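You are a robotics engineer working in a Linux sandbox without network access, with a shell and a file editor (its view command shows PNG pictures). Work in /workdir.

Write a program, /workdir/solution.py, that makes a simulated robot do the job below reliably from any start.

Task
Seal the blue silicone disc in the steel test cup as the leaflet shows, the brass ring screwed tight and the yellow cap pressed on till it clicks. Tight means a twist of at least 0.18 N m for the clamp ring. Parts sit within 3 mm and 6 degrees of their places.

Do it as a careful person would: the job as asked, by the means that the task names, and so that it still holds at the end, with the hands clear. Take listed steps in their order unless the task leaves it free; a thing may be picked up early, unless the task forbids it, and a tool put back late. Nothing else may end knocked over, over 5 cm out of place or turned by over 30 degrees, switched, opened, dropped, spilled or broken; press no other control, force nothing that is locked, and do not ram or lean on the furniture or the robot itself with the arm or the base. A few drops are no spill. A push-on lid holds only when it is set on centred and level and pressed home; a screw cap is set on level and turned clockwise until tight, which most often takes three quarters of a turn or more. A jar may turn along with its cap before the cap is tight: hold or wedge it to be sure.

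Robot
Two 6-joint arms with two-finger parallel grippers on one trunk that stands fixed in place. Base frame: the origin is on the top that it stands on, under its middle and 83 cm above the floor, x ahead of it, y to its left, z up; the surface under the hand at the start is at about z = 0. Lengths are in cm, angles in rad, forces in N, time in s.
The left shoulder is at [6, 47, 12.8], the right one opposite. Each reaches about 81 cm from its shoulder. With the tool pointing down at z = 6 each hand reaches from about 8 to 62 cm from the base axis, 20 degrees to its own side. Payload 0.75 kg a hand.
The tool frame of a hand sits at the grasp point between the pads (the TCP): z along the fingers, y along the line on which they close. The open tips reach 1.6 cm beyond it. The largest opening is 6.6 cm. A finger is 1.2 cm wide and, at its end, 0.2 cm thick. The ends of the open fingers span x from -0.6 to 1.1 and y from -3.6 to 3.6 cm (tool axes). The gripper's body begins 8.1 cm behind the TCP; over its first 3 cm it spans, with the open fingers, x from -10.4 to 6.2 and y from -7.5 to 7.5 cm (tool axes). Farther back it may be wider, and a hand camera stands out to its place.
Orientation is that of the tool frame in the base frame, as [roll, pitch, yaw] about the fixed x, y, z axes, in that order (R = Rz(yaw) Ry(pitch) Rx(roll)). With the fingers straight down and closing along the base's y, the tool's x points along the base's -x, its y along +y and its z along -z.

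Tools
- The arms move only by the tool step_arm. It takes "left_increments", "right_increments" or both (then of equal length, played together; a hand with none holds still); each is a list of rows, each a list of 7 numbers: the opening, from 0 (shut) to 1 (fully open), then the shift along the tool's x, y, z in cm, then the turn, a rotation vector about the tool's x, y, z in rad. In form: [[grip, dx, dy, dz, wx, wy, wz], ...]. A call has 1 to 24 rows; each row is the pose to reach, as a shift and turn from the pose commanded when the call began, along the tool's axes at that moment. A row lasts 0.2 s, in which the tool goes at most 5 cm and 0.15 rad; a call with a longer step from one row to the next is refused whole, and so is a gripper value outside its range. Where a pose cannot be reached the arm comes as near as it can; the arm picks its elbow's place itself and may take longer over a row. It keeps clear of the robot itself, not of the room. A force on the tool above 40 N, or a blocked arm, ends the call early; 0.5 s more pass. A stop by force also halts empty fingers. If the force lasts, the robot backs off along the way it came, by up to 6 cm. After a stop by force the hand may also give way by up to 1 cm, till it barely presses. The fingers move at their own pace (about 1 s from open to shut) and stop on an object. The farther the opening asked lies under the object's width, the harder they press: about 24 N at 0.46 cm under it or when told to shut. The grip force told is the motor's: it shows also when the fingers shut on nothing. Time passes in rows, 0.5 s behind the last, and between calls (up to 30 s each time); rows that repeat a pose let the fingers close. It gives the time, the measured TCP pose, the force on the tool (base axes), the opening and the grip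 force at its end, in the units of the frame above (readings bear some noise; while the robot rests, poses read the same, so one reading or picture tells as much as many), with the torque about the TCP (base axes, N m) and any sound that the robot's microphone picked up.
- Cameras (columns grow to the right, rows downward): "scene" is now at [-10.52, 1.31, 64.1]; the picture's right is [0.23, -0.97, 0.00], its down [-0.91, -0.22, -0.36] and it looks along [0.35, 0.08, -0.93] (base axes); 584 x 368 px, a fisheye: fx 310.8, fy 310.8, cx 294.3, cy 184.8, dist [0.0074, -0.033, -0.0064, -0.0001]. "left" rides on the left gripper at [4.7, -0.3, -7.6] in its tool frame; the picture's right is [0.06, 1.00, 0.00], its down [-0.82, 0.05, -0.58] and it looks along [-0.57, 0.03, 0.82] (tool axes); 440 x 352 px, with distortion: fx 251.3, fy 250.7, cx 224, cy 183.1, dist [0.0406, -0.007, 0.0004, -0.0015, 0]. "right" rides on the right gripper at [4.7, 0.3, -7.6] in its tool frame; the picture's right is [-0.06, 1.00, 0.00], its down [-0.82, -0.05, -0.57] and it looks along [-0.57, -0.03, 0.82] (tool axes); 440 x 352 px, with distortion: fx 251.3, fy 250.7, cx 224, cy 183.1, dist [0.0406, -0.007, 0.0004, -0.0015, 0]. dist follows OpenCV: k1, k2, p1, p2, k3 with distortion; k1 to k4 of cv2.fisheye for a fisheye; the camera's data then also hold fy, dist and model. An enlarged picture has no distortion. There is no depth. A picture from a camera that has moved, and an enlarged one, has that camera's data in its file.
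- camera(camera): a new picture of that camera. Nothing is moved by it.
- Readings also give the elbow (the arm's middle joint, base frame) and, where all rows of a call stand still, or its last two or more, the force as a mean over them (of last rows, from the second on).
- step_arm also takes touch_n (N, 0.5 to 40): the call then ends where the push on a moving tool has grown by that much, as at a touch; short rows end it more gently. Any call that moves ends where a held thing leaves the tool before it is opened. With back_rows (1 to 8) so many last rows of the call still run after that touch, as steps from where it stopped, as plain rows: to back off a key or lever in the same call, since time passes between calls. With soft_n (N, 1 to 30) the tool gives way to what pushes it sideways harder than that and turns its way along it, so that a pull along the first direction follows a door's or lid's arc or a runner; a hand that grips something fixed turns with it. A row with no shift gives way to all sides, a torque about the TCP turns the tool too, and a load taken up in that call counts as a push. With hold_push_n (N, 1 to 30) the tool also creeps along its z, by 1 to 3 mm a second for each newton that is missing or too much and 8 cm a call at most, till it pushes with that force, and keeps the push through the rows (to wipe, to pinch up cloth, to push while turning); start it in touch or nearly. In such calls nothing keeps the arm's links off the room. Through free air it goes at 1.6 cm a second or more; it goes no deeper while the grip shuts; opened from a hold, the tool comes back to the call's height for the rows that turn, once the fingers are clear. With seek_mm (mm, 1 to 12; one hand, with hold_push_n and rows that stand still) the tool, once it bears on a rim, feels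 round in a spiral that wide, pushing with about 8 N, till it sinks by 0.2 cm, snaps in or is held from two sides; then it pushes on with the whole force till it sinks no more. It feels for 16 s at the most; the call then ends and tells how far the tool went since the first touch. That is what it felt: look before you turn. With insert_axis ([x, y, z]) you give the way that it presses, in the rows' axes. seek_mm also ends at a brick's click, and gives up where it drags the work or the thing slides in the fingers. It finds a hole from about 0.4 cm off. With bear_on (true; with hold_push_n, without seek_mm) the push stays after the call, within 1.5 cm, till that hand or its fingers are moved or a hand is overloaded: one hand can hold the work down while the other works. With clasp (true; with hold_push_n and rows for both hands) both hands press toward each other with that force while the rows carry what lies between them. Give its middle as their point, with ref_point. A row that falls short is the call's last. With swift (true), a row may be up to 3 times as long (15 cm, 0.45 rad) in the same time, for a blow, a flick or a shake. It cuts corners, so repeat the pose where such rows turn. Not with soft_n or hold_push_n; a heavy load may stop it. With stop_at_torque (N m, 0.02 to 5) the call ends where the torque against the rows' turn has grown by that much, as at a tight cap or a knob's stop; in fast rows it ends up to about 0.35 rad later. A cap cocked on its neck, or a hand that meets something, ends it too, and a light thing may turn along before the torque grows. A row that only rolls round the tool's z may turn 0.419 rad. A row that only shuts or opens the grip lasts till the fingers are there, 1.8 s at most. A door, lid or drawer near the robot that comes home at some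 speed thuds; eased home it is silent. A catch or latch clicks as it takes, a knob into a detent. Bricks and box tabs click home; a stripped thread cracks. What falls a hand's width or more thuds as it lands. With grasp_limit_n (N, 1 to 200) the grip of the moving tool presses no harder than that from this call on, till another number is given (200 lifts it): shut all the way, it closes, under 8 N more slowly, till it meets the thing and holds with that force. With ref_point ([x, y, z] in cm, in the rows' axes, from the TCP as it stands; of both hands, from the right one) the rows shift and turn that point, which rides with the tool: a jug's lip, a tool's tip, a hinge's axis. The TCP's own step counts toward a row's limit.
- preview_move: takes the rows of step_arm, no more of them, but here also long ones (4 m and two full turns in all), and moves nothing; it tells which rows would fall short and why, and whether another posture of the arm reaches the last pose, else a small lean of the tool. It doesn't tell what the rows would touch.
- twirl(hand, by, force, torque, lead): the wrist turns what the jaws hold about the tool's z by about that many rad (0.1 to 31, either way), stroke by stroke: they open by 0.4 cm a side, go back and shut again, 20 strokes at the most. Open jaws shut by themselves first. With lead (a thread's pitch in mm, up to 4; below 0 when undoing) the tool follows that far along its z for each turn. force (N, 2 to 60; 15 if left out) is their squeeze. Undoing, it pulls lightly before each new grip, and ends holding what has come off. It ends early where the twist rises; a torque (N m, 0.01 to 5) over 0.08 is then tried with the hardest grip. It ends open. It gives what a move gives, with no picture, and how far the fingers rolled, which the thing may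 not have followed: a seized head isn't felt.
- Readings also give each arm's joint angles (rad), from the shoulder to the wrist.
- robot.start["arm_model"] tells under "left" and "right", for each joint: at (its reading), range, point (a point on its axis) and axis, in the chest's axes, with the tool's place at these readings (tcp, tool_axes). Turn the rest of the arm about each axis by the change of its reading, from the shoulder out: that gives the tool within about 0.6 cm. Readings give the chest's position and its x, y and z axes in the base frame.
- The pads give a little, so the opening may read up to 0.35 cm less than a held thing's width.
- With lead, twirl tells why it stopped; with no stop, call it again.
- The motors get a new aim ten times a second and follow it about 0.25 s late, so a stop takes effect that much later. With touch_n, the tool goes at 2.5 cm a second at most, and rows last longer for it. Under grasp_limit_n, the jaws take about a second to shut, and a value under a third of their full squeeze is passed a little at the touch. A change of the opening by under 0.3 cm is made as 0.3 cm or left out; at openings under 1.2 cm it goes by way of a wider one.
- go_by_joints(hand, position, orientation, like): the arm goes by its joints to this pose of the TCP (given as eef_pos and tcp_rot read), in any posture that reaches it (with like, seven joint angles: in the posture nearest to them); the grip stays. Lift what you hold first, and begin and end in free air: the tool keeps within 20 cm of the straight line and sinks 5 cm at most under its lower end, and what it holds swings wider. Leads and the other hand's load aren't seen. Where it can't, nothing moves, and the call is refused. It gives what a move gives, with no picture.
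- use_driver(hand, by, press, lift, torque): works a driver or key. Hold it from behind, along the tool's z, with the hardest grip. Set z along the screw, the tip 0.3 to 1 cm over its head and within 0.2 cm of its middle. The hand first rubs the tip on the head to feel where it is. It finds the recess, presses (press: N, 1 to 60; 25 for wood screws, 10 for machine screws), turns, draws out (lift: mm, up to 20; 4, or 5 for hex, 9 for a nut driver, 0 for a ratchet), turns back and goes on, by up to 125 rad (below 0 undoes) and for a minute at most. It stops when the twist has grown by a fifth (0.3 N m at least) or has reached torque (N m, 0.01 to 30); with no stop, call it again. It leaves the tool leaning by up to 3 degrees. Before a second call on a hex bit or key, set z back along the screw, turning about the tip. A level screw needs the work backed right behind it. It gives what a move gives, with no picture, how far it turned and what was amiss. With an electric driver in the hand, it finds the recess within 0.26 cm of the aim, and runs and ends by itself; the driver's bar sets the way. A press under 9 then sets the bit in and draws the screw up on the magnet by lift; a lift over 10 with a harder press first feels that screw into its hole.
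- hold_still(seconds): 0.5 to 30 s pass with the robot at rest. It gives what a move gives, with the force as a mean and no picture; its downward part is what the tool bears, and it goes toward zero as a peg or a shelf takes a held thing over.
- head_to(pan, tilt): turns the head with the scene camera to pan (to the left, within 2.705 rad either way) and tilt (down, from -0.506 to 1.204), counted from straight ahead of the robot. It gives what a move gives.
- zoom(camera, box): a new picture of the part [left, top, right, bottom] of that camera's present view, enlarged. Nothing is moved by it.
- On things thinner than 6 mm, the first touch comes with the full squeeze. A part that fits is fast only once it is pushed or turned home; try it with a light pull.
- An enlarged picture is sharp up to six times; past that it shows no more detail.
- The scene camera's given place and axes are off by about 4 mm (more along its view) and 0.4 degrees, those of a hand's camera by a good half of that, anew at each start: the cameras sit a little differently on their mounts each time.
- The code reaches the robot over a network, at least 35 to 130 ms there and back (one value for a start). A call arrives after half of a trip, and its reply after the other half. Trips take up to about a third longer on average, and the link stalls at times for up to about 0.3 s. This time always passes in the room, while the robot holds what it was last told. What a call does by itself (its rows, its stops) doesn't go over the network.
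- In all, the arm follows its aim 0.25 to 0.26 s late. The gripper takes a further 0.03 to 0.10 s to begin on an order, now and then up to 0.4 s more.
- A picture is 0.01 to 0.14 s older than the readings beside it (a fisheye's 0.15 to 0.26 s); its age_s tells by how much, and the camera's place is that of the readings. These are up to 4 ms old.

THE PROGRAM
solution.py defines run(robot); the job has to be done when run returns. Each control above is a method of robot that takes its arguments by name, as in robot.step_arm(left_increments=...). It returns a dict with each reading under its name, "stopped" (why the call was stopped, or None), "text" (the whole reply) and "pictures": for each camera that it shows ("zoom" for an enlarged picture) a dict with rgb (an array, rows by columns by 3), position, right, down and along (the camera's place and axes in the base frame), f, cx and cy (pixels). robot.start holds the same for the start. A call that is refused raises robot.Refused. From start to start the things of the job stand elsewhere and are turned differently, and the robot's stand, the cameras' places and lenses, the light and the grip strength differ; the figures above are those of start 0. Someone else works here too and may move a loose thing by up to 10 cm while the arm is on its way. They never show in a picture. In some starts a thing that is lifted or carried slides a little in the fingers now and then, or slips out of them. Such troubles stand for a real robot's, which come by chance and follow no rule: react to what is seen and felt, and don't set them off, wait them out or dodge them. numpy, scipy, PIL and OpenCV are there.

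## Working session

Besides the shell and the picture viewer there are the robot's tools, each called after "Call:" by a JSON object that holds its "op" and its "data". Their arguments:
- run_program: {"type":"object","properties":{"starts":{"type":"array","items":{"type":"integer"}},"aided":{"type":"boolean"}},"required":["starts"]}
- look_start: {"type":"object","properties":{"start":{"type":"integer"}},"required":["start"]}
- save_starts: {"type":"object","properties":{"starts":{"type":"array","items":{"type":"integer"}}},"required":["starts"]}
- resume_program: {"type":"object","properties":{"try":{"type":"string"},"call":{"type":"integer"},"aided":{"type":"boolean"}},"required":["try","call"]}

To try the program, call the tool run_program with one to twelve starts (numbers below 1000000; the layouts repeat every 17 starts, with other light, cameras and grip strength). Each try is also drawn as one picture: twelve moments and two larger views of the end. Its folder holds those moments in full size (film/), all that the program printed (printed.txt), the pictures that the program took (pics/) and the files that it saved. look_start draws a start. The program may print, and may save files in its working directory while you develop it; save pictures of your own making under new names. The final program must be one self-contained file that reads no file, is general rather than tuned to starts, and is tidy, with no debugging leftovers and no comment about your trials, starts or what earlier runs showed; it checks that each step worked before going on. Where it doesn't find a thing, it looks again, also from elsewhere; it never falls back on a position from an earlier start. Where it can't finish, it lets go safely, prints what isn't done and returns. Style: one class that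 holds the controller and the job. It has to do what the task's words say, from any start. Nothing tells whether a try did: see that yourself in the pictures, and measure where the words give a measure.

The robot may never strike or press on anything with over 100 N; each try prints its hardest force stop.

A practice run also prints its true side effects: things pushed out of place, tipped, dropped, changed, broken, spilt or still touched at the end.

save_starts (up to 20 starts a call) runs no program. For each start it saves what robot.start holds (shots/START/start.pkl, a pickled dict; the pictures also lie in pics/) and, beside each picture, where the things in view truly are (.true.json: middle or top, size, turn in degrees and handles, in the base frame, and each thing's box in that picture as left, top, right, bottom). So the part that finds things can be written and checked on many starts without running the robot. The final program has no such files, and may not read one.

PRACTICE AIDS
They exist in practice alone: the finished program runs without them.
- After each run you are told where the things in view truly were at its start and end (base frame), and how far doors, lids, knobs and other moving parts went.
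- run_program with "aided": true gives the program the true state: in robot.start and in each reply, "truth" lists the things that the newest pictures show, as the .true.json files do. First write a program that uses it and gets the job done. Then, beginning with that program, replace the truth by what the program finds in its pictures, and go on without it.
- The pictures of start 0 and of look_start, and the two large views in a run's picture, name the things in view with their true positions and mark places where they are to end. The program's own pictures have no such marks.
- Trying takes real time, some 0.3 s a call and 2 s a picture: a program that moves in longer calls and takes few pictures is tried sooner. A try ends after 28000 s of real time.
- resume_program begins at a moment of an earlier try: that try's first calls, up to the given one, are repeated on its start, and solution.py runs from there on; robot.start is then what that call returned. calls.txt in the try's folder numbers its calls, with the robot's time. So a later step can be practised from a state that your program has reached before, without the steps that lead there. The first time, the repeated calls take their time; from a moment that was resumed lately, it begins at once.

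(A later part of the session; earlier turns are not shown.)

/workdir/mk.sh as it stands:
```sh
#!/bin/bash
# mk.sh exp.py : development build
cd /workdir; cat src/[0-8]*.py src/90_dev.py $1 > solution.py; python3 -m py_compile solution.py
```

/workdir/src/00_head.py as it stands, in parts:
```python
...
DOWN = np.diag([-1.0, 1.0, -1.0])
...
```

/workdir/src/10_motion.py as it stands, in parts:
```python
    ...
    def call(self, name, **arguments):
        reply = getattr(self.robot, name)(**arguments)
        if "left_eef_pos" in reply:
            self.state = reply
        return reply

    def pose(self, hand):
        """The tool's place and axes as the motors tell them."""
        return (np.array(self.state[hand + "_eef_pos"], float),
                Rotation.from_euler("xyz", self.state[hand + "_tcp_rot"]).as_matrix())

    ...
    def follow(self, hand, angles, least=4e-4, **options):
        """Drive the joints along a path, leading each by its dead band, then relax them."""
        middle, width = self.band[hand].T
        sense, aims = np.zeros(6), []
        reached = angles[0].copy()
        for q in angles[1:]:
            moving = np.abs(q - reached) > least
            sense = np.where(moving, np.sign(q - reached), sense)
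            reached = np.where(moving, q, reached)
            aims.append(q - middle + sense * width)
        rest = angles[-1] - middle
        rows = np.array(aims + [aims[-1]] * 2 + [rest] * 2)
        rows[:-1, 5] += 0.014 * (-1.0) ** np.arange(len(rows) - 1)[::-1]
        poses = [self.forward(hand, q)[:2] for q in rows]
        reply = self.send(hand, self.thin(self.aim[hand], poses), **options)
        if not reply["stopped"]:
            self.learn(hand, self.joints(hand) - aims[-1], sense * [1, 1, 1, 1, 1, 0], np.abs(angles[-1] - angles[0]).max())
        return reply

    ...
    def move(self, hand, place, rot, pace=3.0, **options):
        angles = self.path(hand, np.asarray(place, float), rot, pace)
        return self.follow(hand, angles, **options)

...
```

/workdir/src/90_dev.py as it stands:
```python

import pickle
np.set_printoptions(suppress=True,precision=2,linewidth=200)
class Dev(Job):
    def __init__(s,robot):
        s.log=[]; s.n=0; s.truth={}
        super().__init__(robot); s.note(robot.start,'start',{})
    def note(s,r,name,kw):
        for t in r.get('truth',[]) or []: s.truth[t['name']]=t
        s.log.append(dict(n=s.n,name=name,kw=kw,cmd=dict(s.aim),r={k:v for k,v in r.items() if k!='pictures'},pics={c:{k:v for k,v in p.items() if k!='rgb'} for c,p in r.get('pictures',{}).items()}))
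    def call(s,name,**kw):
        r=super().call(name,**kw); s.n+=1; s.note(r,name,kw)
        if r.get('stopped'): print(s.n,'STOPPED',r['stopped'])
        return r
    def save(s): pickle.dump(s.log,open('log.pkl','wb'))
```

```bash
cd /workdir && cat vis.py && cat tab.py && python tab.py && cat e7.py
```

```text
import numpy as np, cv2, json
from scipy.spatial.transform import Rotation as Rot
from scipy.optimize import minimize, least_squares
from scipy import ndimage as ndi
from PIL import Image
np.set_printoptions(suppress=True,precision=3,linewidth=180)
def load(f):
    f=f[:-4] if f.endswith('.png') else f
    p=json.load(open(f+'.json')); 
    for k in('position','right','down','along'): p[k]=np.array(p[k],float)
    p['rgb']=np.array(Image.open(f+'.png').convert('RGB')); return p
def axes(p): return np.array([p['right'],p['down'],p['along']])
def project(p,P):
    v=(np.asarray(P)-p['position'])@axes(p).T
    return np.stack([p['cx']+p['f']*v[...,0]/v[...,2],p['cy']+p['f']*v[...,1]/v[...,2]],-1)
def ray(p,u,v): 
    d=np.array([(u-p['cx'])/p['f'],(v-p['cy'])/p['f'],1])@axes(p); return d/np.linalg.norm(d)
def circ(pose,r,z,t):
    R=Rot.from_rotvec([pose[3],pose[4],0]).as_matrix()
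    return pose[:3]+np.stack([r*np.cos(t),r*np.sin(t),z+0*t],-1)@R.T
def grads(p,s=1.0):
    g=np.log(p['rgb'].astype(np.float32).mean(2)+20)
    return ndi.gaussian_filter(g,s,order=(0,1)),ndi.gaussian_filter(g,s,order=(1,0))
T=np.linspace(0,2*np.pi,180,endpoint=False)
def resp(p,G,pose,r,z,t=T):
    a=project(p,circ(pose,r,z,t));b=project(p,circ(pose,r,z,t+0.01))
    d=b-a;n=np.stack([d[:,1],-d[:,0]],1);n/=np.linalg.norm(n,axis=1)[:,None]
    gx=ndi.map_coordinates(G[0],[a[:,1],a[:,0]],order=1);gy=ndi.map_coordinates(G[1],[a[:,1],a[:,0]],order=1)
    return gx*n[:,0]+gy*n[:,1]
def fitpts(p,pts,r,z,pose):
    def f(x):
        a=project(p,circ(x,r,z,np.linspace(0,6.2832,3000)))
        return np.array([np.linalg.norm(a-q,axis=1).min() for q in pts])
    return least_squares(f,pose,diff_step=1e-3,x_scale=[1,1,1,.1,.1]).x
def draw(p,pose,rings,out,S=3):
    im=cv2.resize(p['rgb'],None,fx=S,fy=S,interpolation=cv2.INTER_CUBIC)
    for r,z in rings:
        for u,v in project(p,circ(pose,r,z,T[::2])): cv2.circle(im,(int((u+.5)*S),int((v+.5)*S)),1,(255,0,0),-1)
    if out: Image.fromarray(im).save(out)
    return im

def visible(cam,rings,k,t):
    """cam in object frame; rings (r,z,side) side +1 outer, -1 inner"""
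    r,z,side=rings[k][:3]
    P=np.stack([r*np.cos(t),r*np.sin(t),z+0*t],-1); ok=np.ones(len(t),bool)
    for r2,z2,s2 in [q[:3] for q in rings]:
        if s2==side and z2>z+1e-6:
            Q=P+(cam-P)*((z2-z)/(cam[2]-z)); ok&=side*(np.hypot(Q[:,0],Q[:,1])-r2)>0.03
    return ok
def edges(p,pose,rings,w,img,n=120):
    R=Rot.from_rotvec([pose[3],pose[4],0]).as_matrix(); cam=R.T@(p['position']-pose[:3])
    t0=np.linspace(0,2*np.pi,n,endpoint=False); out=[]
    s=np.arange(-w-1,w+1.01,0.5)
    for k,q in enumerate(rings):
        t=t0[visible(cam,rings,k,t0)]
        if not len(t): continue
        a=project(p,circ(pose,q[0],q[1],t));d=project(p,circ(pose,q[0],q[1],t+.01))-a
        d/=np.linalg.norm(d,axis=1)[:,None]; nn=np.stack([d[:,1],-d[:,0]],1)
        prof=0
        for o in(-1.5,0,1.5):
            S=a[:,None]+o*d[:,None]+s[None,:,None]*nn[:,None]
            prof=prof+cv2.remap(img,S[...,0].astype('f'),S[...,1].astype('f'),cv2.INTER_CUBIC,borderMode=cv2.BORDER_REPLICATE)/3
        g=np.linalg.norm(prof[:,2:]-prof[:,:-2],axis=2); ss=s[1:-1]
        i=g[:,1:-1].argmax(1)+1; j=np.arange(len(t)); g0,g1,g2=g[j,i-1],g[j,i],g[j,i+1]
        ok=(g1>=g0)&(g1>=g2)&(g1>6)&(a>3).all(1)&(a<np.array(img.shape[1::-1])-4).all(1)
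        off=ss[i]+0.25*(g0-g2)/(g0-2*g1+g2-1e-9)
        out+=[(k,t[m],*(a[m]+off[m]*nn[m]),*nn[m],g1[m]) for m in np.nonzero(ok)[0]]
    return np.array(out)
def resid(p,pose,rings,E):
    q=np.array([r[:2] for r in rings])[E[:,0].astype(int)]
    return ((project(p,circ(pose,q[:,0],q[:,1],E[:,1]))-E[:,2:4])*E[:,4:6]).sum(1)
def prep(p): return cv2.GaussianBlur(p['rgb'].astype('f'),(0,0),0.7)
import json,pickle
for s in range(17):
    st=pickle.load(open(f'shots/{s}/start.pkl','rb'))
    th={}
    for c in ['scene','left','right']:
        for t in json.load(open(f'shots/{s}/pics/000_{c}.true.json'))['things']:
            th[(t['name'],tuple(t['centre']))]=t
    print('---',s,st['left_eef_pos'],st['right_eef_pos'],st['head pan, tilt'],st['pictures']['scene']['position'],st['chest position'])
    for k in sorted(th):
        t=th[k]; print('   ',t['name'],t['centre'],t['size'],t['yaw'],t['foot_top_z'])
--- 0 [28.8, -0.11, 21.78] [26.03, -40.38, 35.17] [0.234, 1.201] [-10.52   1.31  64.1 ] [0.0, -0.01, 12.79]
    clamp ring [38.6, -27.2, 1.2] [5.8, 5.8, 2.3] -127.0 [0.0, 2.3]
    desiccant capsule [29.5, 14.4, 1.8] [3.0, 3.0, 2.0] -78.0 [0.8, 2.8]
    dust cap [11.1, 6.5, 0.6] [4.6, 4.6, 1.2] -108.0 [0.0, 1.2]
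    flat gasket [22.2, 12.9, 1.7] [4.2, 4.2, 0.2] -78.0 [1.6, 1.8]
    flat gasket [31.1, 6.6, 1.7] [4.2, 4.2, 0.2] -78.0 [1.6, 1.8]
    leaflet [65.9, -7.6, 13.3] [42.0, 19.3, 26.5] -106.0 [0.0, 26.5]
    parts board [24.6, -18.3, 0.9] [17.0, 17.0, 1.8] -89.0 [0.0, 1.8]
    parts board [25.9, 9.6, 0.9] [17.0, 17.0, 1.8] -78.0 [0.0, 1.8]
    parts board [27.0, -42.5, 0.4] [11.0, 19.0, 0.8] -90.0 [0.0, 0.8]
    sealed button tin [23.5, -42.5, 1.7] [4.8, 4.8, 1.7] -97.0 [0.8, 2.5]
    sealed pad case [32.2, -42.5, 1.6] [5.4, 5.4, 1.6] -86.0 [0.8, 2.4]
    silicone disc [23.8, 5.1, 1.7] [4.2, 4.2, 0.2] -78.0 [1.6, 1.8]
    slip ring [21.6, -14.4, 2.0] [4.2, 4.2, 0.7] -89.0 [1.6, 2.3]
    table sign [54.0, 28.0, 5.5] [20.0, 9.0, 11.0] -174.0 [0.0, 11.0]
    test cup [2.5, -23.5, 2.2] [5.4, 5.4, 4.4] -140.0 [0.0, 4.4]
--- 1 [32.07, 14.95, 24.53] [33.44, -11.05, 25.41] [0.138, 1.0] [-9.03  0.96 65.37] [0.01, -0.0, 12.8]
    clamp ring [27.8, -20.3, 2.0] [5.8, 5.8, 2.3] -98.0 [0.8, 3.1]
    desiccant capsule [30.1, 24.3, 1.8] [3.0, 3.0, 2.0] -97.0 [0.8, 2.8]
    dust cap [14.8, -29.0, 1.0] [4.6, 4.6, 1.2] -149.0 [-0.2, 2.2]
    flat gasket [22.6, 25.2, 1.7] [4.2, 4.2, 0.2] -97.0 [1.6, 1.8]
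    flat gasket [29.1, 16.4, 1.7] [4.2, 4.2, 0.2] -97.0 [1.6, 1.8]
    leaflet [67.3, -6.1, 13.3] [42.0, 19.3, 26.5] -102.0 [0.0, 26.5]
    parts board [24.0, -19.9, 0.9] [17.0, 17.0, 1.8] -97.0 [0.0, 1.8]
    parts board [25.1, 20.9, 0.9] [17.0, 17.0, 1.8] -97.0 [0.0, 1.8]
    parts board [27.0, -42.5, 0.4] [11.0, 19.0, 0.8] -90.0 [0.0, 0.8]
    sealed button tin [23.5, -42.5, 1.7] [4.8, 4.8, 1.7] -97.0 [0.8, 2.5]
    sealed pad case [32.2, -42.5, 1.6] [5.4, 5.4, 1.6] -86.0 [0.8, 2.4]
    silicone disc [21.6, 17.3, 1.7] [4.2, 4.2, 0.2] -97.0 [1.6, 1.8]
    slip ring [21.5, -15.6, 2.0] [4.2, 4.2, 0.7] -97.0 [1.6, 2.3]
    table sign [54.0, 28.0, 5.5] [20.0, 9.0, 11.0] -174.0 [0.0, 11.0]
    test cup [22.9, -5.2, 2.2] [5.4, 5.4, 4.4] -177.0 [0.0, 4.4]
    wiring chart [65.0, 42.7, 17.6] [42.0, 15.5, 35.2] 180.0 [0.0, 35.2]
--- 2 [30.85, 17.33, 26.25] [26.92, -10.35, 27.21] [-0.391, 1.201] [-10.79  -2.15  64.1 ] [-0.01, -0.01, 12.8]
    clamp ring [27.7, -30.7, 1.8] [5.8, 5.8, 2.3] 91.0 [0.0, 3.6]
    desiccant capsule [31.2, 24.9, 1.8] [3.0, 3.0, 2.0] -103.0 [0.8, 2.8]
    dust cap [8.0, -9.7, 0.6] [4.6, 4.6, 1.2] -115.0 [0.0, 1.2]
    flat gasket [23.9, 26.6, 1.7] [4.2, 4.2, 0.2] -103.0 [1.6, 1.8]
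    flat gasket [29.4, 17.1, 1.7] [4.2, 4.2, 0.2] -103.0 [1.6, 1.8]
    parts board [22.9, -21.0, 0.9] [17.0, 17.0, 1.8] -98.0 [0.0, 1.8]
    parts board [25.9, 22.0, 0.9] [17.0, 17.0, 1.8] -103.0 [0.0, 1.8]
    parts board [27.0, -42.5, 0.4] [11.0, 19.0, 0.8] -90.0 [0.0, 0.8]
    sealed button tin [23.5, -42.5, 1.7] [4.8, 4.8, 1.7] -97.0 [0.8, 2.5]
    sealed pad case [32.2, -42.5, 1.6] [5.4, 5.4, 1.6] -86.0 [0.8, 2.4]
    silicone disc [22.1, 18.8, 1.7] [4.2, 4.2, 0.2] -103.0 [1.6, 1.8]
    slip ring [20.5, -16.6, 2.0] [4.2, 4.2, 0.7] -98.0 [1.6, 2.3]
    table sign [54.0, 28.0, 5.5] [20.0, 9.0, 11.0] -174.0 [0.0, 11.0]
    test cup [22.3, -0.8, 2.2] [5.4, 5.4, 4.4] -104.0 [0.0, 4.4]
    wiring chart [65.0, 42.8, 17.6] [42.0, 15.5, 35.2] -180.0 [0.0, 35.2]
--- 3 [35.9, 21.38, 21.95] [33.76, -9.81, 21.85] [0.173, 1.037] [-9.3   1.17 65.12] [-0.01, -0.02, 12.8]
    clamp ring [29.6, -29.9, 1.6] [5.8, 5.8, 2.3] 29.0 [-0.2, 3.3]
    desiccant capsule [30.0, 17.7, 1.8] [3.0, 3.0, 2.0] -88.0 [0.8, 2.8]
    dust cap [10.3, 2.2, 0.6] [4.6, 4.6, 1.2] -56.0 [0.0, 1.2]
    flat gasket [22.5, 17.5, 1.7] [4.2, 4.2, 0.2] -88.0 [1.6, 1.8]
    flat gasket [30.2, 9.7, 1.7] [4.2, 4.2, 0.2] -88.0 [1.6, 1.8]
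    leaflet [71.8, -11.6, 13.3] [42.0, 19.3, 26.5] -104.0 [0.0, 26.5]
    parts board [20.2, -20.4, 0.9] [17.0, 17.0, 1.8] -100.0 [0.0, 1.8]
    parts board [25.6, 13.6, 0.9] [17.0, 17.0, 1.8] -88.0 [0.0, 1.8]
    parts board [27.0, -42.5, 0.4] [11.0, 19.0, 0.8] -90.0 [0.0, 0.8]
    sealed button tin [23.5, -42.5, 1.7] [4.8, 4.8, 1.7] -97.0 [0.8, 2.5]
    sealed pad case [32.2, -42.5, 1.6] [5.4, 5.4, 1.6] -86.0 [0.8, 2.4]
    silicone disc [22.7, 9.5, 1.7] [4.2, 4.2, 0.2] -88.0 [1.6, 1.8]
    slip ring [18.0, -15.9, 2.0] [4.2, 4.2, 0.7] -100.0 [1.6, 2.3]
    table sign [54.0, 28.0, 5.5] [20.0, 9.0, 11.0] -174.0 [0.0, 11.0]
    test cup [11.7, 12.3, 2.2] [5.4, 5.4, 4.4] -98.0 [0.0, 4.4]
    wiring chart [65.0, 42.7, 17.6] [42.0, 15.5, 35.2] 180.0 [0.0, 35.2]
--- 4 [33.62, 24.81, 22.06] [34.39, -7.41, 21.83] [0.229, 0.92] [-8.68  1.71 65.96] [0.0, -0.0, 12.82]
    clamp ring [39.9, -28.8, 1.2] [5.8, 5.8, 2.3] 58.0 [0.0, 2.3]
    desiccant capsule [28.3, 28.8, 1.8] [3.0, 3.0, 2.0] -68.0 [0.8, 2.8]
    dust cap [15.0, 2.3, 0.6] [4.6, 4.6, 1.2] 91.0 [0.0, 1.2]
    flat gasket [21.4, 26.1, 1.7] [4.2, 4.2, 0.2] -68.0 [1.6, 1.8]
    flat gasket [31.3, 21.4, 1.7] [4.2, 4.2, 0.2] -68.0 [1.6, 1.8]
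    leaflet [67.1, -8.5, 13.3] [42.0, 19.3, 26.5] -104.0 [0.0, 26.5]
    parts board [17.2, -18.7, 0.9] [17.0, 17.0, 1.8] -99.0 [0.0, 1.8]
    parts board [25.6, 23.5, 0.9] [17.0, 17.0, 1.8] -68.0 [0.0, 1.8]
    parts board [35.0, 60.5, 0.8] [13.0, 7.0, 1.6] 180.0 [0.0, 1.6]
    rubber strip [35.0, 60.0, 1.9] [10.0, 2.0, 0.6] 180.0 [1.6, 2.2]
    sealed pad case [32.2, -42.5, 1.6] [5.4, 5.4, 1.6] -86.0 [0.8, 2.4]
    silicone disc [24.3, 18.6, 1.7] [4.2, 4.2, 0.2] -68.0 [1.6, 1.8]
    slip ring [14.8, -14.3, 2.0] [4.2, 4.2, 0.7] -99.0 [1.6, 2.3]
    table sign [54.0, 28.0, 5.5] [20.0, 9.0, 11.0] -174.0 [0.0, 11.0]
    test cup [24.9, 4.6, 2.2] [5.4, 5.4, 4.4] -5.0 [0.0, 4.4]
    wiring chart [65.0, 42.7, 17.6] [42.0, 15.5, 35.2] 180.0 [0.0, 35.2]
--- 5 [34.43, 23.67, 22.02] [34.24, -8.01, 21.82] [0.379, 1.199] [-10.75   2.09  64.11] [-0.0, 0.01, 12.78]
    clamp ring [29.5, -29.3, 1.6] [5.8, 5.8, 2.3] 22.0 [-0.2, 3.3]
    desiccant capsule [28.4, 25.8, 1.8] [3.0, 3.0, 2.0] -78.0 [0.8, 2.8]
    dust cap [13.7, -24.9, 1.1] [4.6, 4.6, 1.2] 28.0 [-0.2, 2.3]
    flat gasket [21.1, 24.3, 1.7] [4.2, 4.2, 0.2] -78.0 [1.6, 1.8]
    flat gasket [30.1, 18.0, 1.7] [4.2, 4.2, 0.2] -78.0 [1.6, 1.8]
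    parts board [23.1, -18.9, 0.9] [17.0, 17.0, 1.8] -123.0 [0.0, 1.8]
    parts board [24.9, 21.0, 0.9] [17.0, 17.0, 1.8] -78.0 [0.0, 1.8]
    parts board [27.0, -42.5, 0.4] [11.0, 19.0, 0.8] -90.0 [0.0, 0.8]
    rubber strip [35.0, 60.0, 1.9] [10.0, 2.0, 0.6] 180.0 [1.6, 2.2]
    sealed button tin [23.5, -42.5, 1.7] [4.8, 4.8, 1.7] -97.0 [0.8, 2.5]
    sealed pad case [32.2, -42.5, 1.6] [5.4, 5.4, 1.6] -86.0 [0.8, 2.4]
    silicone disc [22.8, 16.4, 1.7] [4.2, 4.2, 0.2] -78.0 [1.6, 1.8]
    slip ring [22.8, -13.9, 2.0] [4.2, 4.2, 0.7] -123.0 [1.6, 2.3]
    table sign [54.0, 28.0, 5.5] [20.0, 9.0, 11.0] -174.0 [0.0, 11.0]
    test cup [17.4, 2.8, 2.2] [5.4, 5.4, 4.4] -23.0 [0.0, 4.4]
    wiring chart [65.0, 42.7, 17.6] [42.0, 15.5, 35.2] 180.0 [0.0, 35.2]
--- 6 [31.85, 15.32, 21.95] [33.41, -10.9, 21.85] [-0.49, 0.717] [-8.49 -4.01 67.58] [-0.0, 0.02, 12.81]
    clamp ring [33.3, -25.2, 1.2] [5.8, 5.8, 2.3] -86.0 [0.0, 2.3]
    desiccant capsule [30.0, 21.3, 1.8] [3.0, 3.0, 2.0] -77.0 [0.8, 2.8]
    dust cap [13.5, -26.2, 1.4] [4.6, 4.6, 1.2] -4.0 [0.8, 2.0]
    flat gasket [22.7, 19.6, 1.7] [4.2, 4.2, 0.2] -77.0 [1.6, 1.8]
    flat gasket [31.8, 13.6, 1.7] [4.2, 4.2, 0.2] -77.0 [1.6, 1.8]
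    leaflet [73.7, -2.9, 13.3] [42.0, 19.3, 26.5] -97.0 [0.0, 26.5]
    parts board [19.7, -18.3, 0.9] [17.0, 17.0, 1.8] -90.0 [0.0, 1.8]
    parts board [26.5, 16.4, 0.9] [17.0, 17.0, 1.8] -77.0 [0.0, 1.8]
    parts board [27.0, -42.5, 0.4] [11.0, 19.0, 0.8] -90.0 [0.0, 0.8]
    sealed button tin [23.5, -42.5, 1.7] [4.8, 4.8, 1.7] -97.0 [0.8, 2.5]
    sealed pad case [32.2, -42.5, 1.6] [5.4, 5.4, 1.6] -86.0 [0.8, 2.4]
    silicone disc [24.5, 11.9, 1.7] [4.2, 4.2, 0.2] -77.0 [1.6, 1.8]
    slip ring [16.7, -14.3, 2.0] [4.2, 4.2, 0.7] -90.0 [1.6, 2.3]
    table sign [54.0, 28.0, 5.5] [20.0, 9.0, 11.0] -174.0 [0.0, 11.0]
    test cup [21.6, -0.3, 2.2] [5.4, 5.4, 4.4] 150.0 [0.0, 4.4]
    wiring chart [65.0, 42.7, 17.6] [42.0, 15.5, 35.2] 180.0 [0.0, 35.2]
--- 7 [27.37, 9.27, 27.59] [32.19, -14.19, 21.9] [-0.447, 1.201] [-10.92  -2.43  64.1 ] [0.01, 0.0, 12.79]
    clamp ring [36.7, -20.9, 1.2] [5.8, 5.8, 2.3] -99.0 [0.0, 2.3]
    desiccant capsule [30.5, 18.8, 1.8] [3.0, 3.0, 2.0] -114.0 [0.8, 2.8]
    dust cap [11.3, -30.6, 0.6] [4.6, 4.6, 1.2] -172.0 [0.0, 1.2]
    flat gasket [23.6, 22.0, 1.7] [4.2, 4.2, 0.2] -114.0 [1.6, 1.8]
    flat gasket [27.1, 11.6, 1.7] [4.2, 4.2, 0.2] -114.0 [1.6, 1.8]
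    leaflet [65.0, -11.3, 13.3] [42.0, 19.3, 26.5] -106.0 [0.0, 26.5]
    parts board [22.8, -21.6, 0.9] [17.0, 17.0, 1.8] -90.0 [0.0, 1.8]
    parts board [24.7, 17.1, 0.9] [17.0, 17.0, 1.8] -114.0 [0.0, 1.8]
    parts board [27.0, -42.5, 0.4] [11.0, 19.0, 0.8] -90.0 [0.0, 0.8]
    sealed button tin [23.5, -42.5, 1.7] [4.8, 4.8, 1.7] -97.0 [0.8, 2.5]
    sealed pad case [32.2, -42.5, 1.6] [5.4, 5.4, 1.6] -86.0 [0.8, 2.4]
    silicone disc [20.3, 14.7, 1.7] [4.2, 4.2, 0.2] -114.0 [1.6, 1.8]
    slip ring [19.8, -17.6, 2.0] [4.2, 4.2, 0.7] -90.0 [1.6, 2.3]
    table sign [54.0, 28.0, 5.5] [20.0, 9.0, 11.0] -174.0 [0.0, 11.0]
    test cup [24.4, -5.4, 2.2] [5.4, 5.4, 4.4] -154.0 [0.0, 4.4]
--- 8 [39.53, 31.72, 22.04] [33.82, -9.44, 21.82] [0.157, 1.121] [-9.85  0.99 64.58] [0.0, 0.0, 12.79]
    clamp ring [40.5, -21.3, 1.2] [5.8, 5.8, 2.3] 25.0 [0.0, 2.3]
    desiccant capsule [28.5, 26.5, 1.8] [3.0, 3.0, 2.0] -82.0 [0.8, 2.8]
    dust cap [25.9, -7.1, 0.6] [4.6, 4.6, 1.2] 59.0 [0.0, 1.2]
    flat gasket [21.1, 25.4, 1.7] [4.2, 4.2, 0.2] -82.0 [1.6, 1.8]
    flat gasket [29.7, 18.6, 1.7] [4.2, 4.2, 0.2] -82.0 [1.6, 1.8]
    parts board [19.9, -21.1, 0.9] [17.0, 17.0, 1.8] -113.0 [0.0, 1.8]
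    parts board [24.6, 21.9, 0.9] [17.0, 17.0, 1.8] -82.0 [0.0, 1.8]
    parts board [35.0, 60.5, 0.8] [13.0, 7.0, 1.6] 180.0 [0.0, 1.6]
    rubber strip [35.0, 60.0, 1.9] [10.0, 2.0, 0.6] 180.0 [1.6, 2.2]
    sealed pad case [32.2, -42.5, 1.6] [5.4, 5.4, 1.6] -86.0 [0.8, 2.4]
    silicone disc [22.2, 17.5, 1.7] [4.2, 4.2, 0.2] -82.0 [1.6, 1.8]
    slip ring [18.6, -16.2, 2.0] [4.2, 4.2, 0.7] -113.0 [1.6, 2.3]
    strip fixture [54.0, 58.8, 3.7] [19.0, 12.0, 7.4] 180.0 [0.0, 7.4]
    table sign [54.0, 28.0, 5.5] [20.0, 9.0, 11.0] -174.0 [0.0, 11.0]
    test cup [21.3, 4.2, 2.2] [5.4, 5.4, 4.4] -59.0 [0.0, 4.4]
    wiring chart [65.0, 42.7, 17.6] [42.0, 15.5, 35.2] 180.0 [0.0, 35.2]
--- 9 [29.91, 18.99, 25.8] [34.87, -4.22, 21.77] [0.209, 1.201] [-10.48   1.18  64.11] [-0.01, 0.02, 12.78]
    clamp ring [31.3, -31.3, 1.2] [5.8, 5.8, 2.3] 92.0 [0.0, 2.3]
    desiccant capsule [28.6, 27.6, 1.8] [3.0, 3.0, 2.0] -74.0 [0.8, 2.8]
    dust cap [16.4, -26.5, 1.1] [4.6, 4.6, 1.2] 0.0 [-0.2, 2.3]
    flat gasket [21.4, 25.5, 1.7] [4.2, 4.2, 0.2] -74.0 [1.6, 1.8]
    flat gasket [30.8, 19.9, 1.7] [4.2, 4.2, 0.2] -74.0 [1.6, 1.8]
    leaflet [71.9, -6.6, 13.3] [42.0, 19.3, 26.5] -80.0 [0.0, 26.5]
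    parts board [25.4, 22.5, 0.9] [17.0, 17.0, 1.8] -74.0 [0.0, 1.8]
    parts board [25.6, -18.4, 0.9] [17.0, 17.0, 1.8] -90.0 [0.0, 1.8]
    sealed pad case [32.2, -42.5, 1.6] [5.4, 5.4, 1.6] -86.0 [0.8, 2.4]
    silicone disc [23.6, 17.8, 1.7] [4.2, 4.2, 0.2] -74.0 [1.6, 1.8]
    slip ring [22.6, -14.4, 2.0] [4.2, 4.2, 0.7] -90.0 [1.6, 2.3]
    table sign [54.0, 28.0, 5.5] [20.0, 9.0, 11.0] -174.0 [0.0, 11.0]
    test cup [17.8, 4.2, 2.2] [5.4, 5.4, 4.4] -4.0 [0.0, 4.4]
--- 10 [31.73, 15.61, 21.96] [33.12, -12.1, 26.23] [0.328, 0.794] [-8.26  2.64 66.95] [-0.01, -0.0, 12.79]
    clamp ring [34.5, -23.4, 1.6] [5.8, 5.8, 2.3] 24.0 [-0.2, 3.4]
    desiccant capsule [30.9, 22.3, 1.8] [3.0, 3.0, 2.0] -103.0 [0.8, 2.8]
    dust cap [17.6, 3.1, 0.6] [4.6, 4.6, 1.2] -174.0 [0.0, 1.2]
    flat gasket [23.6, 24.0, 1.7] [4.2, 4.2, 0.2] -103.0 [1.6, 1.8]
    flat gasket [29.1, 14.5, 1.7] [4.2, 4.2, 0.2] -103.0 [1.6, 1.8]
    parts board [24.3, -21.1, 0.9] [17.0, 17.0, 1.8] -100.0 [0.0, 1.8]
    parts board [25.6, 19.4, 0.9] [17.0, 17.0, 1.8] -103.0 [0.0, 1.8]
    parts board [27.0, -42.5, 0.4] [11.0, 19.0, 0.8] -90.0 [0.0, 0.8]
    sealed button tin [23.5, -42.5, 1.7] [4.8, 4.8, 1.7] -97.0 [0.8, 2.5]
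    sealed pad case [32.2, -42.5, 1.6] [5.4, 5.4, 1.6] -86.0 [0.8, 2.4]
    silicone disc [21.8, 16.2, 1.7] [4.2, 4.2, 0.2] -103.0 [1.6, 1.8]
    slip ring [22.0, -16.6, 2.0] [4.2, 4.2, 0.7] -100.0 [1.6, 2.3]
    table sign [54.0, 28.0, 5.5] [20.0, 9.0, 11.0] -174.0 [0.0, 11.0]
    test cup [19.1, -6.9, 2.2] [5.4, 5.4, 4.4] 177.0 [0.0, 4.4]
    wiring chart [65.0, 42.7, 17.6] [42.0, 15.5, 35.2] 180.0 [0.0, 35.2]
--- 11 [32.74, 13.35, 24.3] [31.59, -15.6, 21.98] [-0.648, 1.201] [-11.41  -3.47  63.8 ] [-0.01, -0.02, 12.81]
    clamp ring [36.4, -24.4, 1.6] [5.8, 5.8, 2.3] -46.0 [-0.2, 3.5]
    desiccant capsule [30.8, 11.6, 1.8] [3.0, 3.0, 2.0] -109.0 [0.8, 2.8]
    dust cap [24.8, -27.2, 1.4] [4.6, 4.6, 1.2] -176.0 [0.8, 2.0]
    flat gasket [23.7, 14.0, 1.7] [4.2, 4.2, 0.2] -109.0 [1.6, 1.8]
    flat gasket [28.2, 4.0, 1.7] [4.2, 4.2, 0.2] -109.0 [1.6, 1.8]
    leaflet [69.3, -10.8, 13.3] [42.0, 19.3, 26.5] -107.0 [0.0, 26.5]
    parts board [25.2, 9.3, 0.9] [17.0, 17.0, 1.8] -109.0 [0.0, 1.8]
    parts board [25.4, -19.4, 0.9] [17.0, 17.0, 1.8] -81.0 [0.0, 1.8]
    parts board [27.0, -42.5, 0.4] [11.0, 19.0, 0.8] -90.0 [0.0, 0.8]
    sealed button tin [23.5, -42.5, 1.7] [4.8, 4.8, 1.7] -97.0 [0.8, 2.5]
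    sealed pad case [32.2, -42.5, 1.6] [5.4, 5.4, 1.6] -86.0 [0.8, 2.4]
    silicone disc [21.1, 6.5, 1.7] [4.2, 4.2, 0.2] -109.0 [1.6, 1.8]
    slip ring [21.9, -15.9, 2.0] [4.2, 4.2, 0.7] -81.0 [1.6, 2.3]
    table sign [54.0, 28.0, 5.5] [20.0, 9.0, 11.0] -174.0 [0.0, 11.0]
    test cup [9.7, 1.7, 2.2] [5.4, 5.4, 4.4] 92.0 [0.0, 4.4]
--- 12 [32.82, 12.96, 24.18] [32.75, -12.94, 24.01] [-0.065, 1.201] [-10.38  -0.36  64.1 ] [-0.01, -0.01, 12.8]
    clamp ring [27.9, -27.3, 1.8] [5.8, 5.8, 2.3] -119.0 [-0.1, 3.7]
    desiccant capsule [30.9, 19.7, 1.8] [3.0, 3.0, 2.0] -89.0 [0.8, 2.8]
    dust cap [18.7, -3.8, 0.6] [4.6, 4.6, 1.2] -39.0 [0.0, 1.2]
    flat gasket [23.4, 19.7, 1.7] [4.2, 4.2, 0.2] -89.0 [1.6, 1.8]
    flat gasket [30.9, 11.7, 1.7] [4.2, 4.2, 0.2] -89.0 [1.6, 1.8]
    leaflet [70.4, -1.5, 13.3] [42.0, 19.3, 26.5] -92.0 [0.0, 26.5]
    parts board [19.9, -21.3, 0.9] [17.0, 17.0, 1.8] -106.0 [0.0, 1.8]
    parts board [26.4, 15.7, 0.9] [17.0, 17.0, 1.8] -89.0 [0.0, 1.8]
    parts board [27.0, -42.5, 0.4] [11.0, 19.0, 0.8] -90.0 [0.0, 0.8]
    sealed button tin [23.5, -42.5, 1.7] [4.8, 4.8, 1.7] -97.0 [0.8, 2.5]
    sealed pad case [32.2, -42.5, 1.6] [5.4, 5.4, 1.6] -86.0 [0.8, 2.4]
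    silicone disc [23.4, 11.7, 1.7] [4.2, 4.2, 0.2] -89.0 [1.6, 1.8]
    slip ring [18.1, -16.6, 2.0] [4.2, 4.2, 0.7] -106.0 [1.6, 2.3]
    table sign [54.0, 28.0, 5.5] [20.0, 9.0, 11.0] -174.0 [0.0, 11.0]
    test cup [26.6, -2.7, 2.2] [5.4, 5.4, 4.4] -9.0 [0.0, 4.4]
--- 13 [33.47, 10.97, 21.86] [32.14, -14.33, 21.96] [-0.511, 1.201] [-11.09  -2.75  64.1 ] [-0.0, 0.0, 12.79]
    clamp ring [28.9, -32.0, 1.2] [5.8, 5.8, 2.3] -61.0 [0.0, 2.3]
    desiccant capsule [31.0, 20.4, 1.8] [3.0, 3.0, 2.0] -94.0 [0.8, 2.8]
    dust cap [9.1, -29.7, 0.6] [4.6, 4.6, 1.2] -138.0 [0.0, 1.2]
    flat gasket [23.5, 21.0, 1.7] [4.2, 4.2, 0.2] -94.0 [1.6, 1.8]
    flat gasket [30.4, 12.4, 1.7] [4.2, 4.2, 0.2] -94.0 [1.6, 1.8]
    leaflet [70.4, -8.0, 13.3] [42.0, 19.3, 26.5] -103.0 [0.0, 26.5]
    parts board [26.1, -18.3, 0.9] [17.0, 17.0, 1.8] -95.0 [0.0, 1.8]
    parts board [26.2, 16.7, 0.9] [17.0, 17.0, 1.8] -94.0 [0.0, 1.8]
    parts board [27.0, -42.5, 0.4] [11.0, 19.0, 0.8] -90.0 [0.0, 0.8]
    sealed button tin [23.5, -42.5, 1.7] [4.8, 4.8, 1.7] -97.0 [0.8, 2.5]
    sealed pad case [32.2, -42.5, 1.6] [5.4, 5.4, 1.6] -86.0 [0.8, 2.4]
    silicone disc [23.0, 13.0, 1.7] [4.2, 4.2, 0.2] -94.0 [1.6, 1.8]
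    slip ring [23.5, -14.0, 2.0] [4.2, 4.2, 0.7] -95.0 [1.6, 2.3]
    table sign [54.0, 28.0, 5.5] [20.0, 9.0, 11.0] -174.0 [0.0, 11.0]
    test cup [20.8, 0.0, 2.2] [5.4, 5.4, 4.4] 59.0 [0.0, 4.4]
--- 14 [40.89, 36.58, 26.41] [28.76, -0.49, 21.75] [-0.049, 1.201] [-10.37  -0.27  64.1 ] [-0.0, 0.0, 12.8]
    clamp ring [32.4, -19.9, 1.8] [5.8, 5.8, 2.3] 57.0 [-0.3, 3.8]
    desiccant capsule [27.3, 28.1, 1.8] [3.0, 3.0, 2.0] -76.0 [0.8, 2.8]
    dust cap [21.8, -4.4, 0.6] [4.6, 4.6, 1.2] -175.0 [0.0, 1.2]
    flat gasket [20.0, 26.2, 1.7] [4.2, 4.2, 0.2] -76.0 [1.6, 1.8]
    flat gasket [29.2, 20.3, 1.7] [4.2, 4.2, 0.2] -76.0 [1.6, 1.8]
    parts board [22.5, -18.7, 0.9] [17.0, 17.0, 1.8] -79.0 [0.0, 1.8]
    parts board [23.9, 23.1, 0.9] [17.0, 17.0, 1.8] -76.0 [0.0, 1.8]
    parts board [35.0, 60.5, 0.8] [13.0, 7.0, 1.6] 180.0 [0.0, 1.6]
    rubber strip [35.0, 60.0, 1.9] [10.0, 2.0, 0.6] 180.0 [1.6, 2.2]
    silicone disc [22.0, 18.5, 1.7] [4.2, 4.2, 0.2] -76.0 [1.6, 1.8]
    slip ring [18.8, -15.4, 2.0] [4.2, 4.2, 0.7] -79.0 [1.6, 2.3]
    strip fixture [54.0, 58.8, 3.7] [19.0, 12.0, 7.4] 180.0 [0.0, 7.4]
    table sign [54.0, 28.0, 5.5] [20.0, 9.0, 11.0] -174.0 [0.0, 11.0]
    test cup [9.0, 6.2, 2.2] [5.4, 5.4, 4.4] 96.0 [0.0, 4.4]
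    wiring chart [65.9, 42.5, 17.6] [42.0, 15.5, 35.2] -179.0 [0.0, 35.2]
--- 15 [35.18, 22.5, 22.0] [33.96, -9.02, 21.87] [-0.34, 1.201] [-10.69  -1.88  64.1 ] [0.0, -0.02, 12.8]
    clamp ring [39.8, -26.2, 1.2] [5.8, 5.8, 2.3] 115.0 [0.0, 2.3]
    desiccant capsule [29.1, 24.7, 1.8] [3.0, 3.0, 2.0] -95.0 [0.8, 2.8]
    dust cap [8.4, -22.5, 0.6] [4.6, 4.6, 1.2] 176.0 [0.0, 1.2]
    flat gasket [21.6, 25.3, 1.7] [4.2, 4.2, 0.2] -95.0 [1.6, 1.8]
    flat gasket [28.3, 16.7, 1.7] [4.2, 4.2, 0.2] -95.0 [1.6, 1.8]
    leaflet [68.3, -11.6, 13.3] [42.0, 19.3, 26.5] -94.0 [0.0, 26.5]
    parts board [22.8, -18.3, 0.9] [17.0, 17.0, 1.8] -84.0 [0.0, 1.8]
    parts board [24.2, 21.1, 0.9] [17.0, 17.0, 1.8] -95.0 [0.0, 1.8]
    parts board [27.0, -42.5, 0.4] [11.0, 19.0, 0.8] -90.0 [0.0, 0.8]
    sealed button tin [23.5, -42.5, 1.7] [4.8, 4.8, 1.7] -97.0 [0.8, 2.5]
    sealed pad case [32.2, -42.5, 1.6] [5.4, 5.4, 1.6] -86.0 [0.8, 2.4]
    silicone disc [20.9, 17.4, 1.7] [4.2, 4.2, 0.2] -95.0 [1.6, 1.8]
    slip ring [19.4, -14.6, 2.0] [4.2, 4.2, 0.7] -84.0 [1.6, 2.3]
    table sign [54.0, 28.0, 5.5] [20.0, 9.0, 11.0] -174.0 [0.0, 11.0]
    test cup [14.2, 6.0, 2.2] [5.4, 5.4, 4.4] -95.0 [0.0, 4.4]
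    wiring chart [65.0, 42.7, 17.6] [42.0, 15.5, 35.2] 180.0 [0.0, 35.2]
--- 16 [31.27, 16.53, 28.02] [27.58, -8.13, 26.17] [-0.482, 1.201] [-11.01  -2.61  64.11] [-0.0, -0.01, 12.8]
    clamp ring [40.7, -24.4, 1.2] [5.8, 5.8, 2.3] -131.0 [0.0, 2.3]
    desiccant capsule [29.1, 22.8, 1.8] [3.0, 3.0, 2.0] -104.0 [0.8, 2.8]
    dust cap [15.0, 0.8, 0.6] [4.6, 4.6, 1.2] -89.0 [0.0, 1.2]
    flat gasket [21.8, 24.6, 1.7] [4.2, 4.2, 0.2] -104.0 [1.6, 1.8]
    flat gasket [27.1, 15.0, 1.7] [4.2, 4.2, 0.2] -104.0 [1.6, 1.8]
    leaflet [68.5, -3.6, 13.3] [42.0, 19.3, 26.5] -98.0 [0.0, 26.5]
    parts board [23.7, 20.0, 0.9] [17.0, 17.0, 1.8] -104.0 [0.0, 1.8]
    parts board [26.1, -20.1, 0.9] [17.0, 17.0, 1.8] -101.0 [0.0, 1.8]
    parts board [27.0, -42.5, 0.4] [11.0, 19.0, 0.8] -90.0 [0.0, 0.8]
    sealed button tin [23.5, -42.5, 1.7] [4.8, 4.8, 1.7] -97.0 [0.8, 2.5]
    sealed pad case [32.2, -42.5, 1.6] [5.4, 5.4, 1.6] -86.0 [0.8, 2.4]
    silicone disc [19.8, 16.9, 1.7] [4.2, 4.2, 0.2] -104.0 [1.6, 1.8]
    slip ring [23.9, -15.6, 2.0] [4.2, 4.2, 0.7] -101.0 [1.6, 2.3]
    table sign [54.0, 28.0, 5.5] [20.0, 9.0, 11.0] -174.0 [0.0, 11.0]
    test cup [25.5, -4.1, 2.2] [5.4, 5.4, 4.4] -111.0 [0.0, 4.4]
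def run(robot):
    j=Dev(robot); rng=np.random.default_rng(0)
    h='left'; C=np.array([22,20,12.])
    j.move(h,C,DOWN); j.move(h,C+[0,0,-1],DOWN)
    p,R=j.aim[h]
    def show(tag):
        Jm=j.forward(h,j.joints(h))[2].copy(); Jm[:3]/=100
        print(tag,(j.pose(h)[0]-p)*10,Jm.T@np.r_[j.state[h+'_force'],j.state[h+'_wrist_torque']])
    t=unit(np.array([27,16,0.]))
    for k in list(range(0,10))+list(range(8,-8,-1)):
        j.send(h,[(p+t*0.03*k,R)]*14); show(f't {k*0.3:.1f}')
    j.send(h,[(p+[0,0,.4],R)]+[(p,R)]*3)
    for k in list(range(0,14))+list(range(12,-3,-1)):
        j.send(h,[(p,turn([0,0,k*1e-3])@R)]*14); show(f'yaw {k}')
    j.save()
```

View /workdir/start0/pics/000_scene.png

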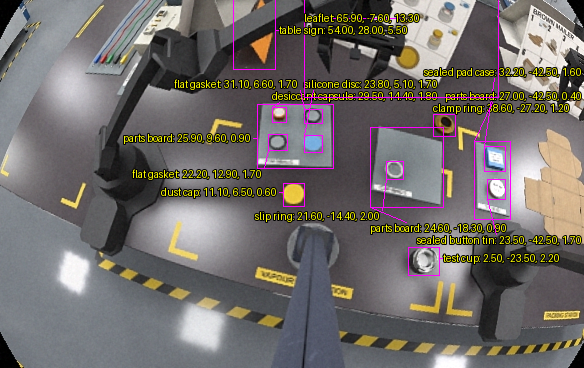

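```bash
cd /workdir && for r in runs/*; do echo $r $(ls $r/pics/*.png 2>/dev/null | wc -l); done; cat g2.py; cat e4.py; cat base.py; cat mont.py
```

```text
runs/002_start12 18
runs/003_start12 21
runs/004_start12 3
runs/005_start12 22
runs/006_start12 3
runs/006_start5 3
runs/007_start12 3
runs/008_start12 3
runs/009_start1 3
runs/010_start5 3
from vis import *
from scipy.optimize import differential_evolution
P='runs/005_start12/pics/'
ps=[load(P+n+'_zoom') for n in('007','013','018')]+[load('runs/003_start12/pics/024_zoom'),load('runs/003_start12/pics/027_zoom'),load('runs/002_start12/pics/011_zoom')]
poses=[np.r_[26.321,-3.651,4.529,np.radians([-2.4,-2])],np.r_[26.129,-3.824,4.753,np.radians([-1.5,-1.3])],np.r_[25.402,-4.22,4.967,np.radians([-1.5,-2])],np.r_[26.3,-3.9,4.6,-.03,-.03],np.r_[26.3,-3.7,4.6,-.03,-.03],np.r_[26.6,-2.7,4.4,0,0]]
def mk(x): 
    R1,R2,R3,c,d,R5,R6,c2,e,R7,c3=x
    return [(R1,0,1),(R2,0,-1),(R3,-c,-1),(R3,-d,-1),(R5,-d,-1),(R6,-d-c2,-1),(R7,-e,1),(2.7,-e-c3,1)]
x=np.array([2.40,2.31,2.19,.15,1.12,1.72,1.62,.12,1.45,2.6,.1])
for i,p in enumerate(ps):
    G=grads(p); rings=mk(x); R=np.eye(3); vs=[T[::2][visible(p['position']-poses[i][:3],rings,k,T[::2])] for k in range(len(rings))]
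    f=lambda y:-np.concatenate([np.sqrt(np.abs(resp(p,G,y,q[0],q[1],t))+0.003) for q,t in zip(rings,vs) if len(t)]).mean()
    D=[.2,.2,.4,.04,.04] if i<3 else [.5,.5,.8,.04,.04] if i<5 else [.7,.7,.01,.001,.001]
    r=differential_evolution(f,[(v-d,v+d) for v,d in zip(poses[i],D)],seed=1,tol=1e-3,popsize=12); poses[i]=r.x; print(r.x,r.fun)
imgs=[prep(p) for p in ps]
for w in(2.5,2,2,1.5,1.5,1.5):
    Es=[edges(p,po,mk(x),w,im) for p,po,im in zip(ps,poses,imgs)]
    def f(y):
        rings=mk(y[:11]); po=y[11:].reshape(-1,5)
        return np.concatenate([resid(p,q,rings,E) for p,q,E in zip(ps,po,Es)]+[(po[-1,2:]-[4.4,0,0])*[1,50,50]])
    r=least_squares(f,np.r_[x,np.ravel(poses)],loss='cauchy',f_scale=0.3); x=r.x[:11];poses=list(r.x[11:].reshape(-1,5))
    print(x,np.median(abs(r.fun)),len(r.fun))
for p,q,E in zip(ps,poses,Es): 
    e=resid(p,q,mk(x),E)
    print(q[:3],np.degrees(q[3:]),[(int((E[:,0]==k).sum()),round(float(np.median(abs(e[E[:,0]==k]))),2)) for k in range(8)])
Image.fromarray(np.hstack([draw(p,q,[r[:2] for r in mk(x)],None,2)[:700] for p,q in list(zip(ps,poses))[:2]])).save('pics/a.png')
def run(robot):
    j=Dev(robot); rng=np.random.default_rng(0)
    j.move('right',[25,-30,25],DOWN)
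    h='left'; C=np.array([20,0,9.])
    j.move(h,C,DOWN)
    for k in range(14):
        P=C+rng.normal(size=3)*(1.0 if k<7 else 0.15)
        out=[]
        j.move(h,P,DOWN,pace=1); out.append((j.pose(h)[0]-P)*10)
        rot=np.degrees(turn_of(j.pose(h)[1]@DOWN.T))
        for i in range(3):
            j.nudge(h,P-j.pose(h)[0]); out.append((j.pose(h)[0]-P)*10)
        j.call('hold_still',seconds=2); out.append((j.pose(h)[0]-P)*10)
        print(*out,rot)
        if k%4==0: print('   ',j.band[h].T.ravel()*1e3)
    j.save()
import numpy as np, cv2, pickle
from scipy.spatial.transform import Rotation as Rot
DOWN=np.diag([-1.,1,-1])
def Rz(a): return Rot.from_rotvec([0,0,a]).as_matrix()
def proj(p,P):
    d=np.array(P)-p['position']; v=np.array([d@p['right'],d@p['down'],d@p['along']])
    if p.get('model')=='fisheye':
        th=np.arctan2(np.hypot(v[0],v[1]),v[2]); k=p['dist']
        td=th*(1+k[0]*th**2+k[1]*th**4+k[2]*th**6+k[3]*th**8); n=np.hypot(v[0],v[1])
        return p['cx']+p['f']*td*v[0]/n,p['cy']+p['fy']*td*v[1]/n
    return p['cx']+p['f']*v[0]/v[2],p['cy']+p['f']*v[1]/v[2]
class B:
    def __init__(s,robot):
        s.robot=robot; s.r=robot.start; s.log=[]; s.grip={'left':1.,'right':1.}
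        s.cmd={h:s.pose(h) for h in s.grip}; s.n=0
        s.truth={}; s.note(s.r,'start',{})
    def note(s,r,name,kw):
        s.r=r if 'left_eef_pos' in r else s.r
        for t in r.get('truth',[]) or []:
            s.truth[t['name']]=t
        s.log.append(dict(n=s.n,name=name,kw=kw,cmd=dict(s.cmd),r={k:v for k,v in r.items() if k!='pictures'},pics={c:{k:v for k,v in p.items() if k!='rgb'} for c,p in r.get('pictures',{}).items()}))
    def call(s,name,**kw):
        r=getattr(s.robot,name)(**kw); s.n+=1; s.note(r,name,kw); return r
    def pose(s,h):
        return np.array(s.r[h+'_eef_pos'],float),Rot.from_euler('xyz',s.r[h+'_tcp_rot']).as_matrix()
    def rel(s,h,dp,dw=(0,0,0),grip=None,step=3.,hold=0,**kw):
        """shift dp and turn dw in base axes of the commanded pose"""
        if grip is not None: s.grip[h]=grip
        dp=np.array(dp,float);dw=np.array(dw,float)
        n=max(1,int(np.ceil(max(np.linalg.norm(dp)/step,np.linalg.norm(dw)/0.14))))
        while n>0:
            m=min(n,24-hold); p,R=s.cmd[h]
            rows=[[s.grip[h],*(R.T@dp*i/n),*(R.T@dw*i/n)] for i in range(1,m+1)]
            if m==n: rows+=[rows[-1]]*hold
            s.cmd[h]=(p+dp*m/n,Rot.from_rotvec(dw*m/n).as_matrix()@R)
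            r=s.call('step_arm',**{h+'_increments':[[float(x) for x in w] for w in rows]},**kw)
            if r['stopped']: print('stopped',r['stopped']); s.cmd[h]=s.pose(h); break
            dp=dp*(1-m/n);dw=dw*(1-m/n); n-=m
        return r
    def to(s,h,p,R=DOWN,**kw):
        p0,R0=s.cmd[h]
        return s.rel(h,np.array(p)-p0,Rot.from_matrix(R@R0.T).as_rotvec(),**kw)
    def show(s,h,tag=''):
        p,R=s.pose(h);c,Rc=s.cmd[h]
        print(s.n,tag,'pos',p.round(2),'err',(p-c).round(2),'rot',np.degrees(Rot.from_matrix(R@Rc.T).as_rotvec()).round(2),'F',s.r[h+'_force'],'op',s.r[h+'_opening'],s.r[h+'_finger_force'])
    def zoomat(s,cam,P,half,pic=None):
        pic=pic or s.call('camera',camera=cam)['pictures'][cam]
        u,v=proj(pic,P); H,W=pic['rgb'].shape[:2]
        u=np.clip(u,half,W-half);v=np.clip(v,half,H-half)
        return s.call('zoom',camera=cam,box=[int(u-half),int(v-half),int(u+half),int(v+half)])
    def save(s): pickle.dump(s.log,open('log.pkl','wb'))
import sys
from PIL import Image, ImageDraw
def mont(files,out,cols=3,scale=1.0):
    ims=[Image.open(f).convert('RGB') for f in files]
    ims=[i.resize((int(i.width*scale),int(i.height*scale)),Image.LANCZOS) for i in ims]
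    w=max(i.width for i in ims);h=max(i.height for i in ims)
    rows=(len(ims)+cols-1)//cols
    m=Image.new('RGB',(w*min(cols,len(ims)),h*rows))
    d=ImageDraw.Draw(m)
    for k,i in enumerate(ims):
        m.paste(i,((k%cols)*w,(k//cols)*h)); d.text(((k%cols)*w+3,(k//cols)*h+3),files[k].split('/')[-1][:-4],fill=(255,0,255))
    m.save(out)
if __name__=='__main__':
    mont(sys.argv[4:],sys.argv[1],int(sys.argv[2]),float(sys.argv[3]))
```

```bash
cd /workdir && cat > s1.py <<'EOF'
def run(robot):
    j=Dev(robot)
    j.call('head_to',pan=0,tilt=1.2)
    j.move('right',[22,-36,25],DOWN); j.move('left',[22,34,25],DOWN)
    r=j.call('camera',camera='scene')
    T=r['truth']
    def hover(h,t,ups):
        c=np.array(t['centre']); top=t['foot_top_z'][1]
        for up in ups:
            j.move(h,[c[0],c[1],top+1.6+up],DOWN)
            if up>5: j.call('zoom',camera=h,box=[114,40,334,216])
            else: j.call('zoom',camera=h,box=[104,60,344,252])
            print(j.n,t['name'],up,j.pose(h)[0])
        j.move(h,[c[0],c[1],12],DOWN)
    for t in T:
        if t['name'] in('flat gasket','silicone disc','desiccant capsule'):
            j.move('left',[*t['centre'][:2],12],DOWN); hover('left',t,[6,2])
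    j.move('left',[22,34,25],DOWN)
    for t in T:
        if t['name'] in('slip ring','clamp ring','dust cap','test cup'):
            j.move('right',[*t['centre'][:2],12],DOWN); hover('right',t,[6,2])
    j.save()
EOF
sed -i 's/^        rows\[:-1, 5\] += .*$//' src/10_motion.py && python - <<'EOF'
s=open('/workdir/src/10_motion.py').read()
s=s.replace("[rest] * 2)\n\n        poses","[rest] * 2)\n        poses").replace("sense * [1, 1, 1, 1, 1, 0]","sense")
open('/workdir/src/10_motion.py','w').write(s)
EOF
./mk.sh s1.py
```

```text
(no output)
```

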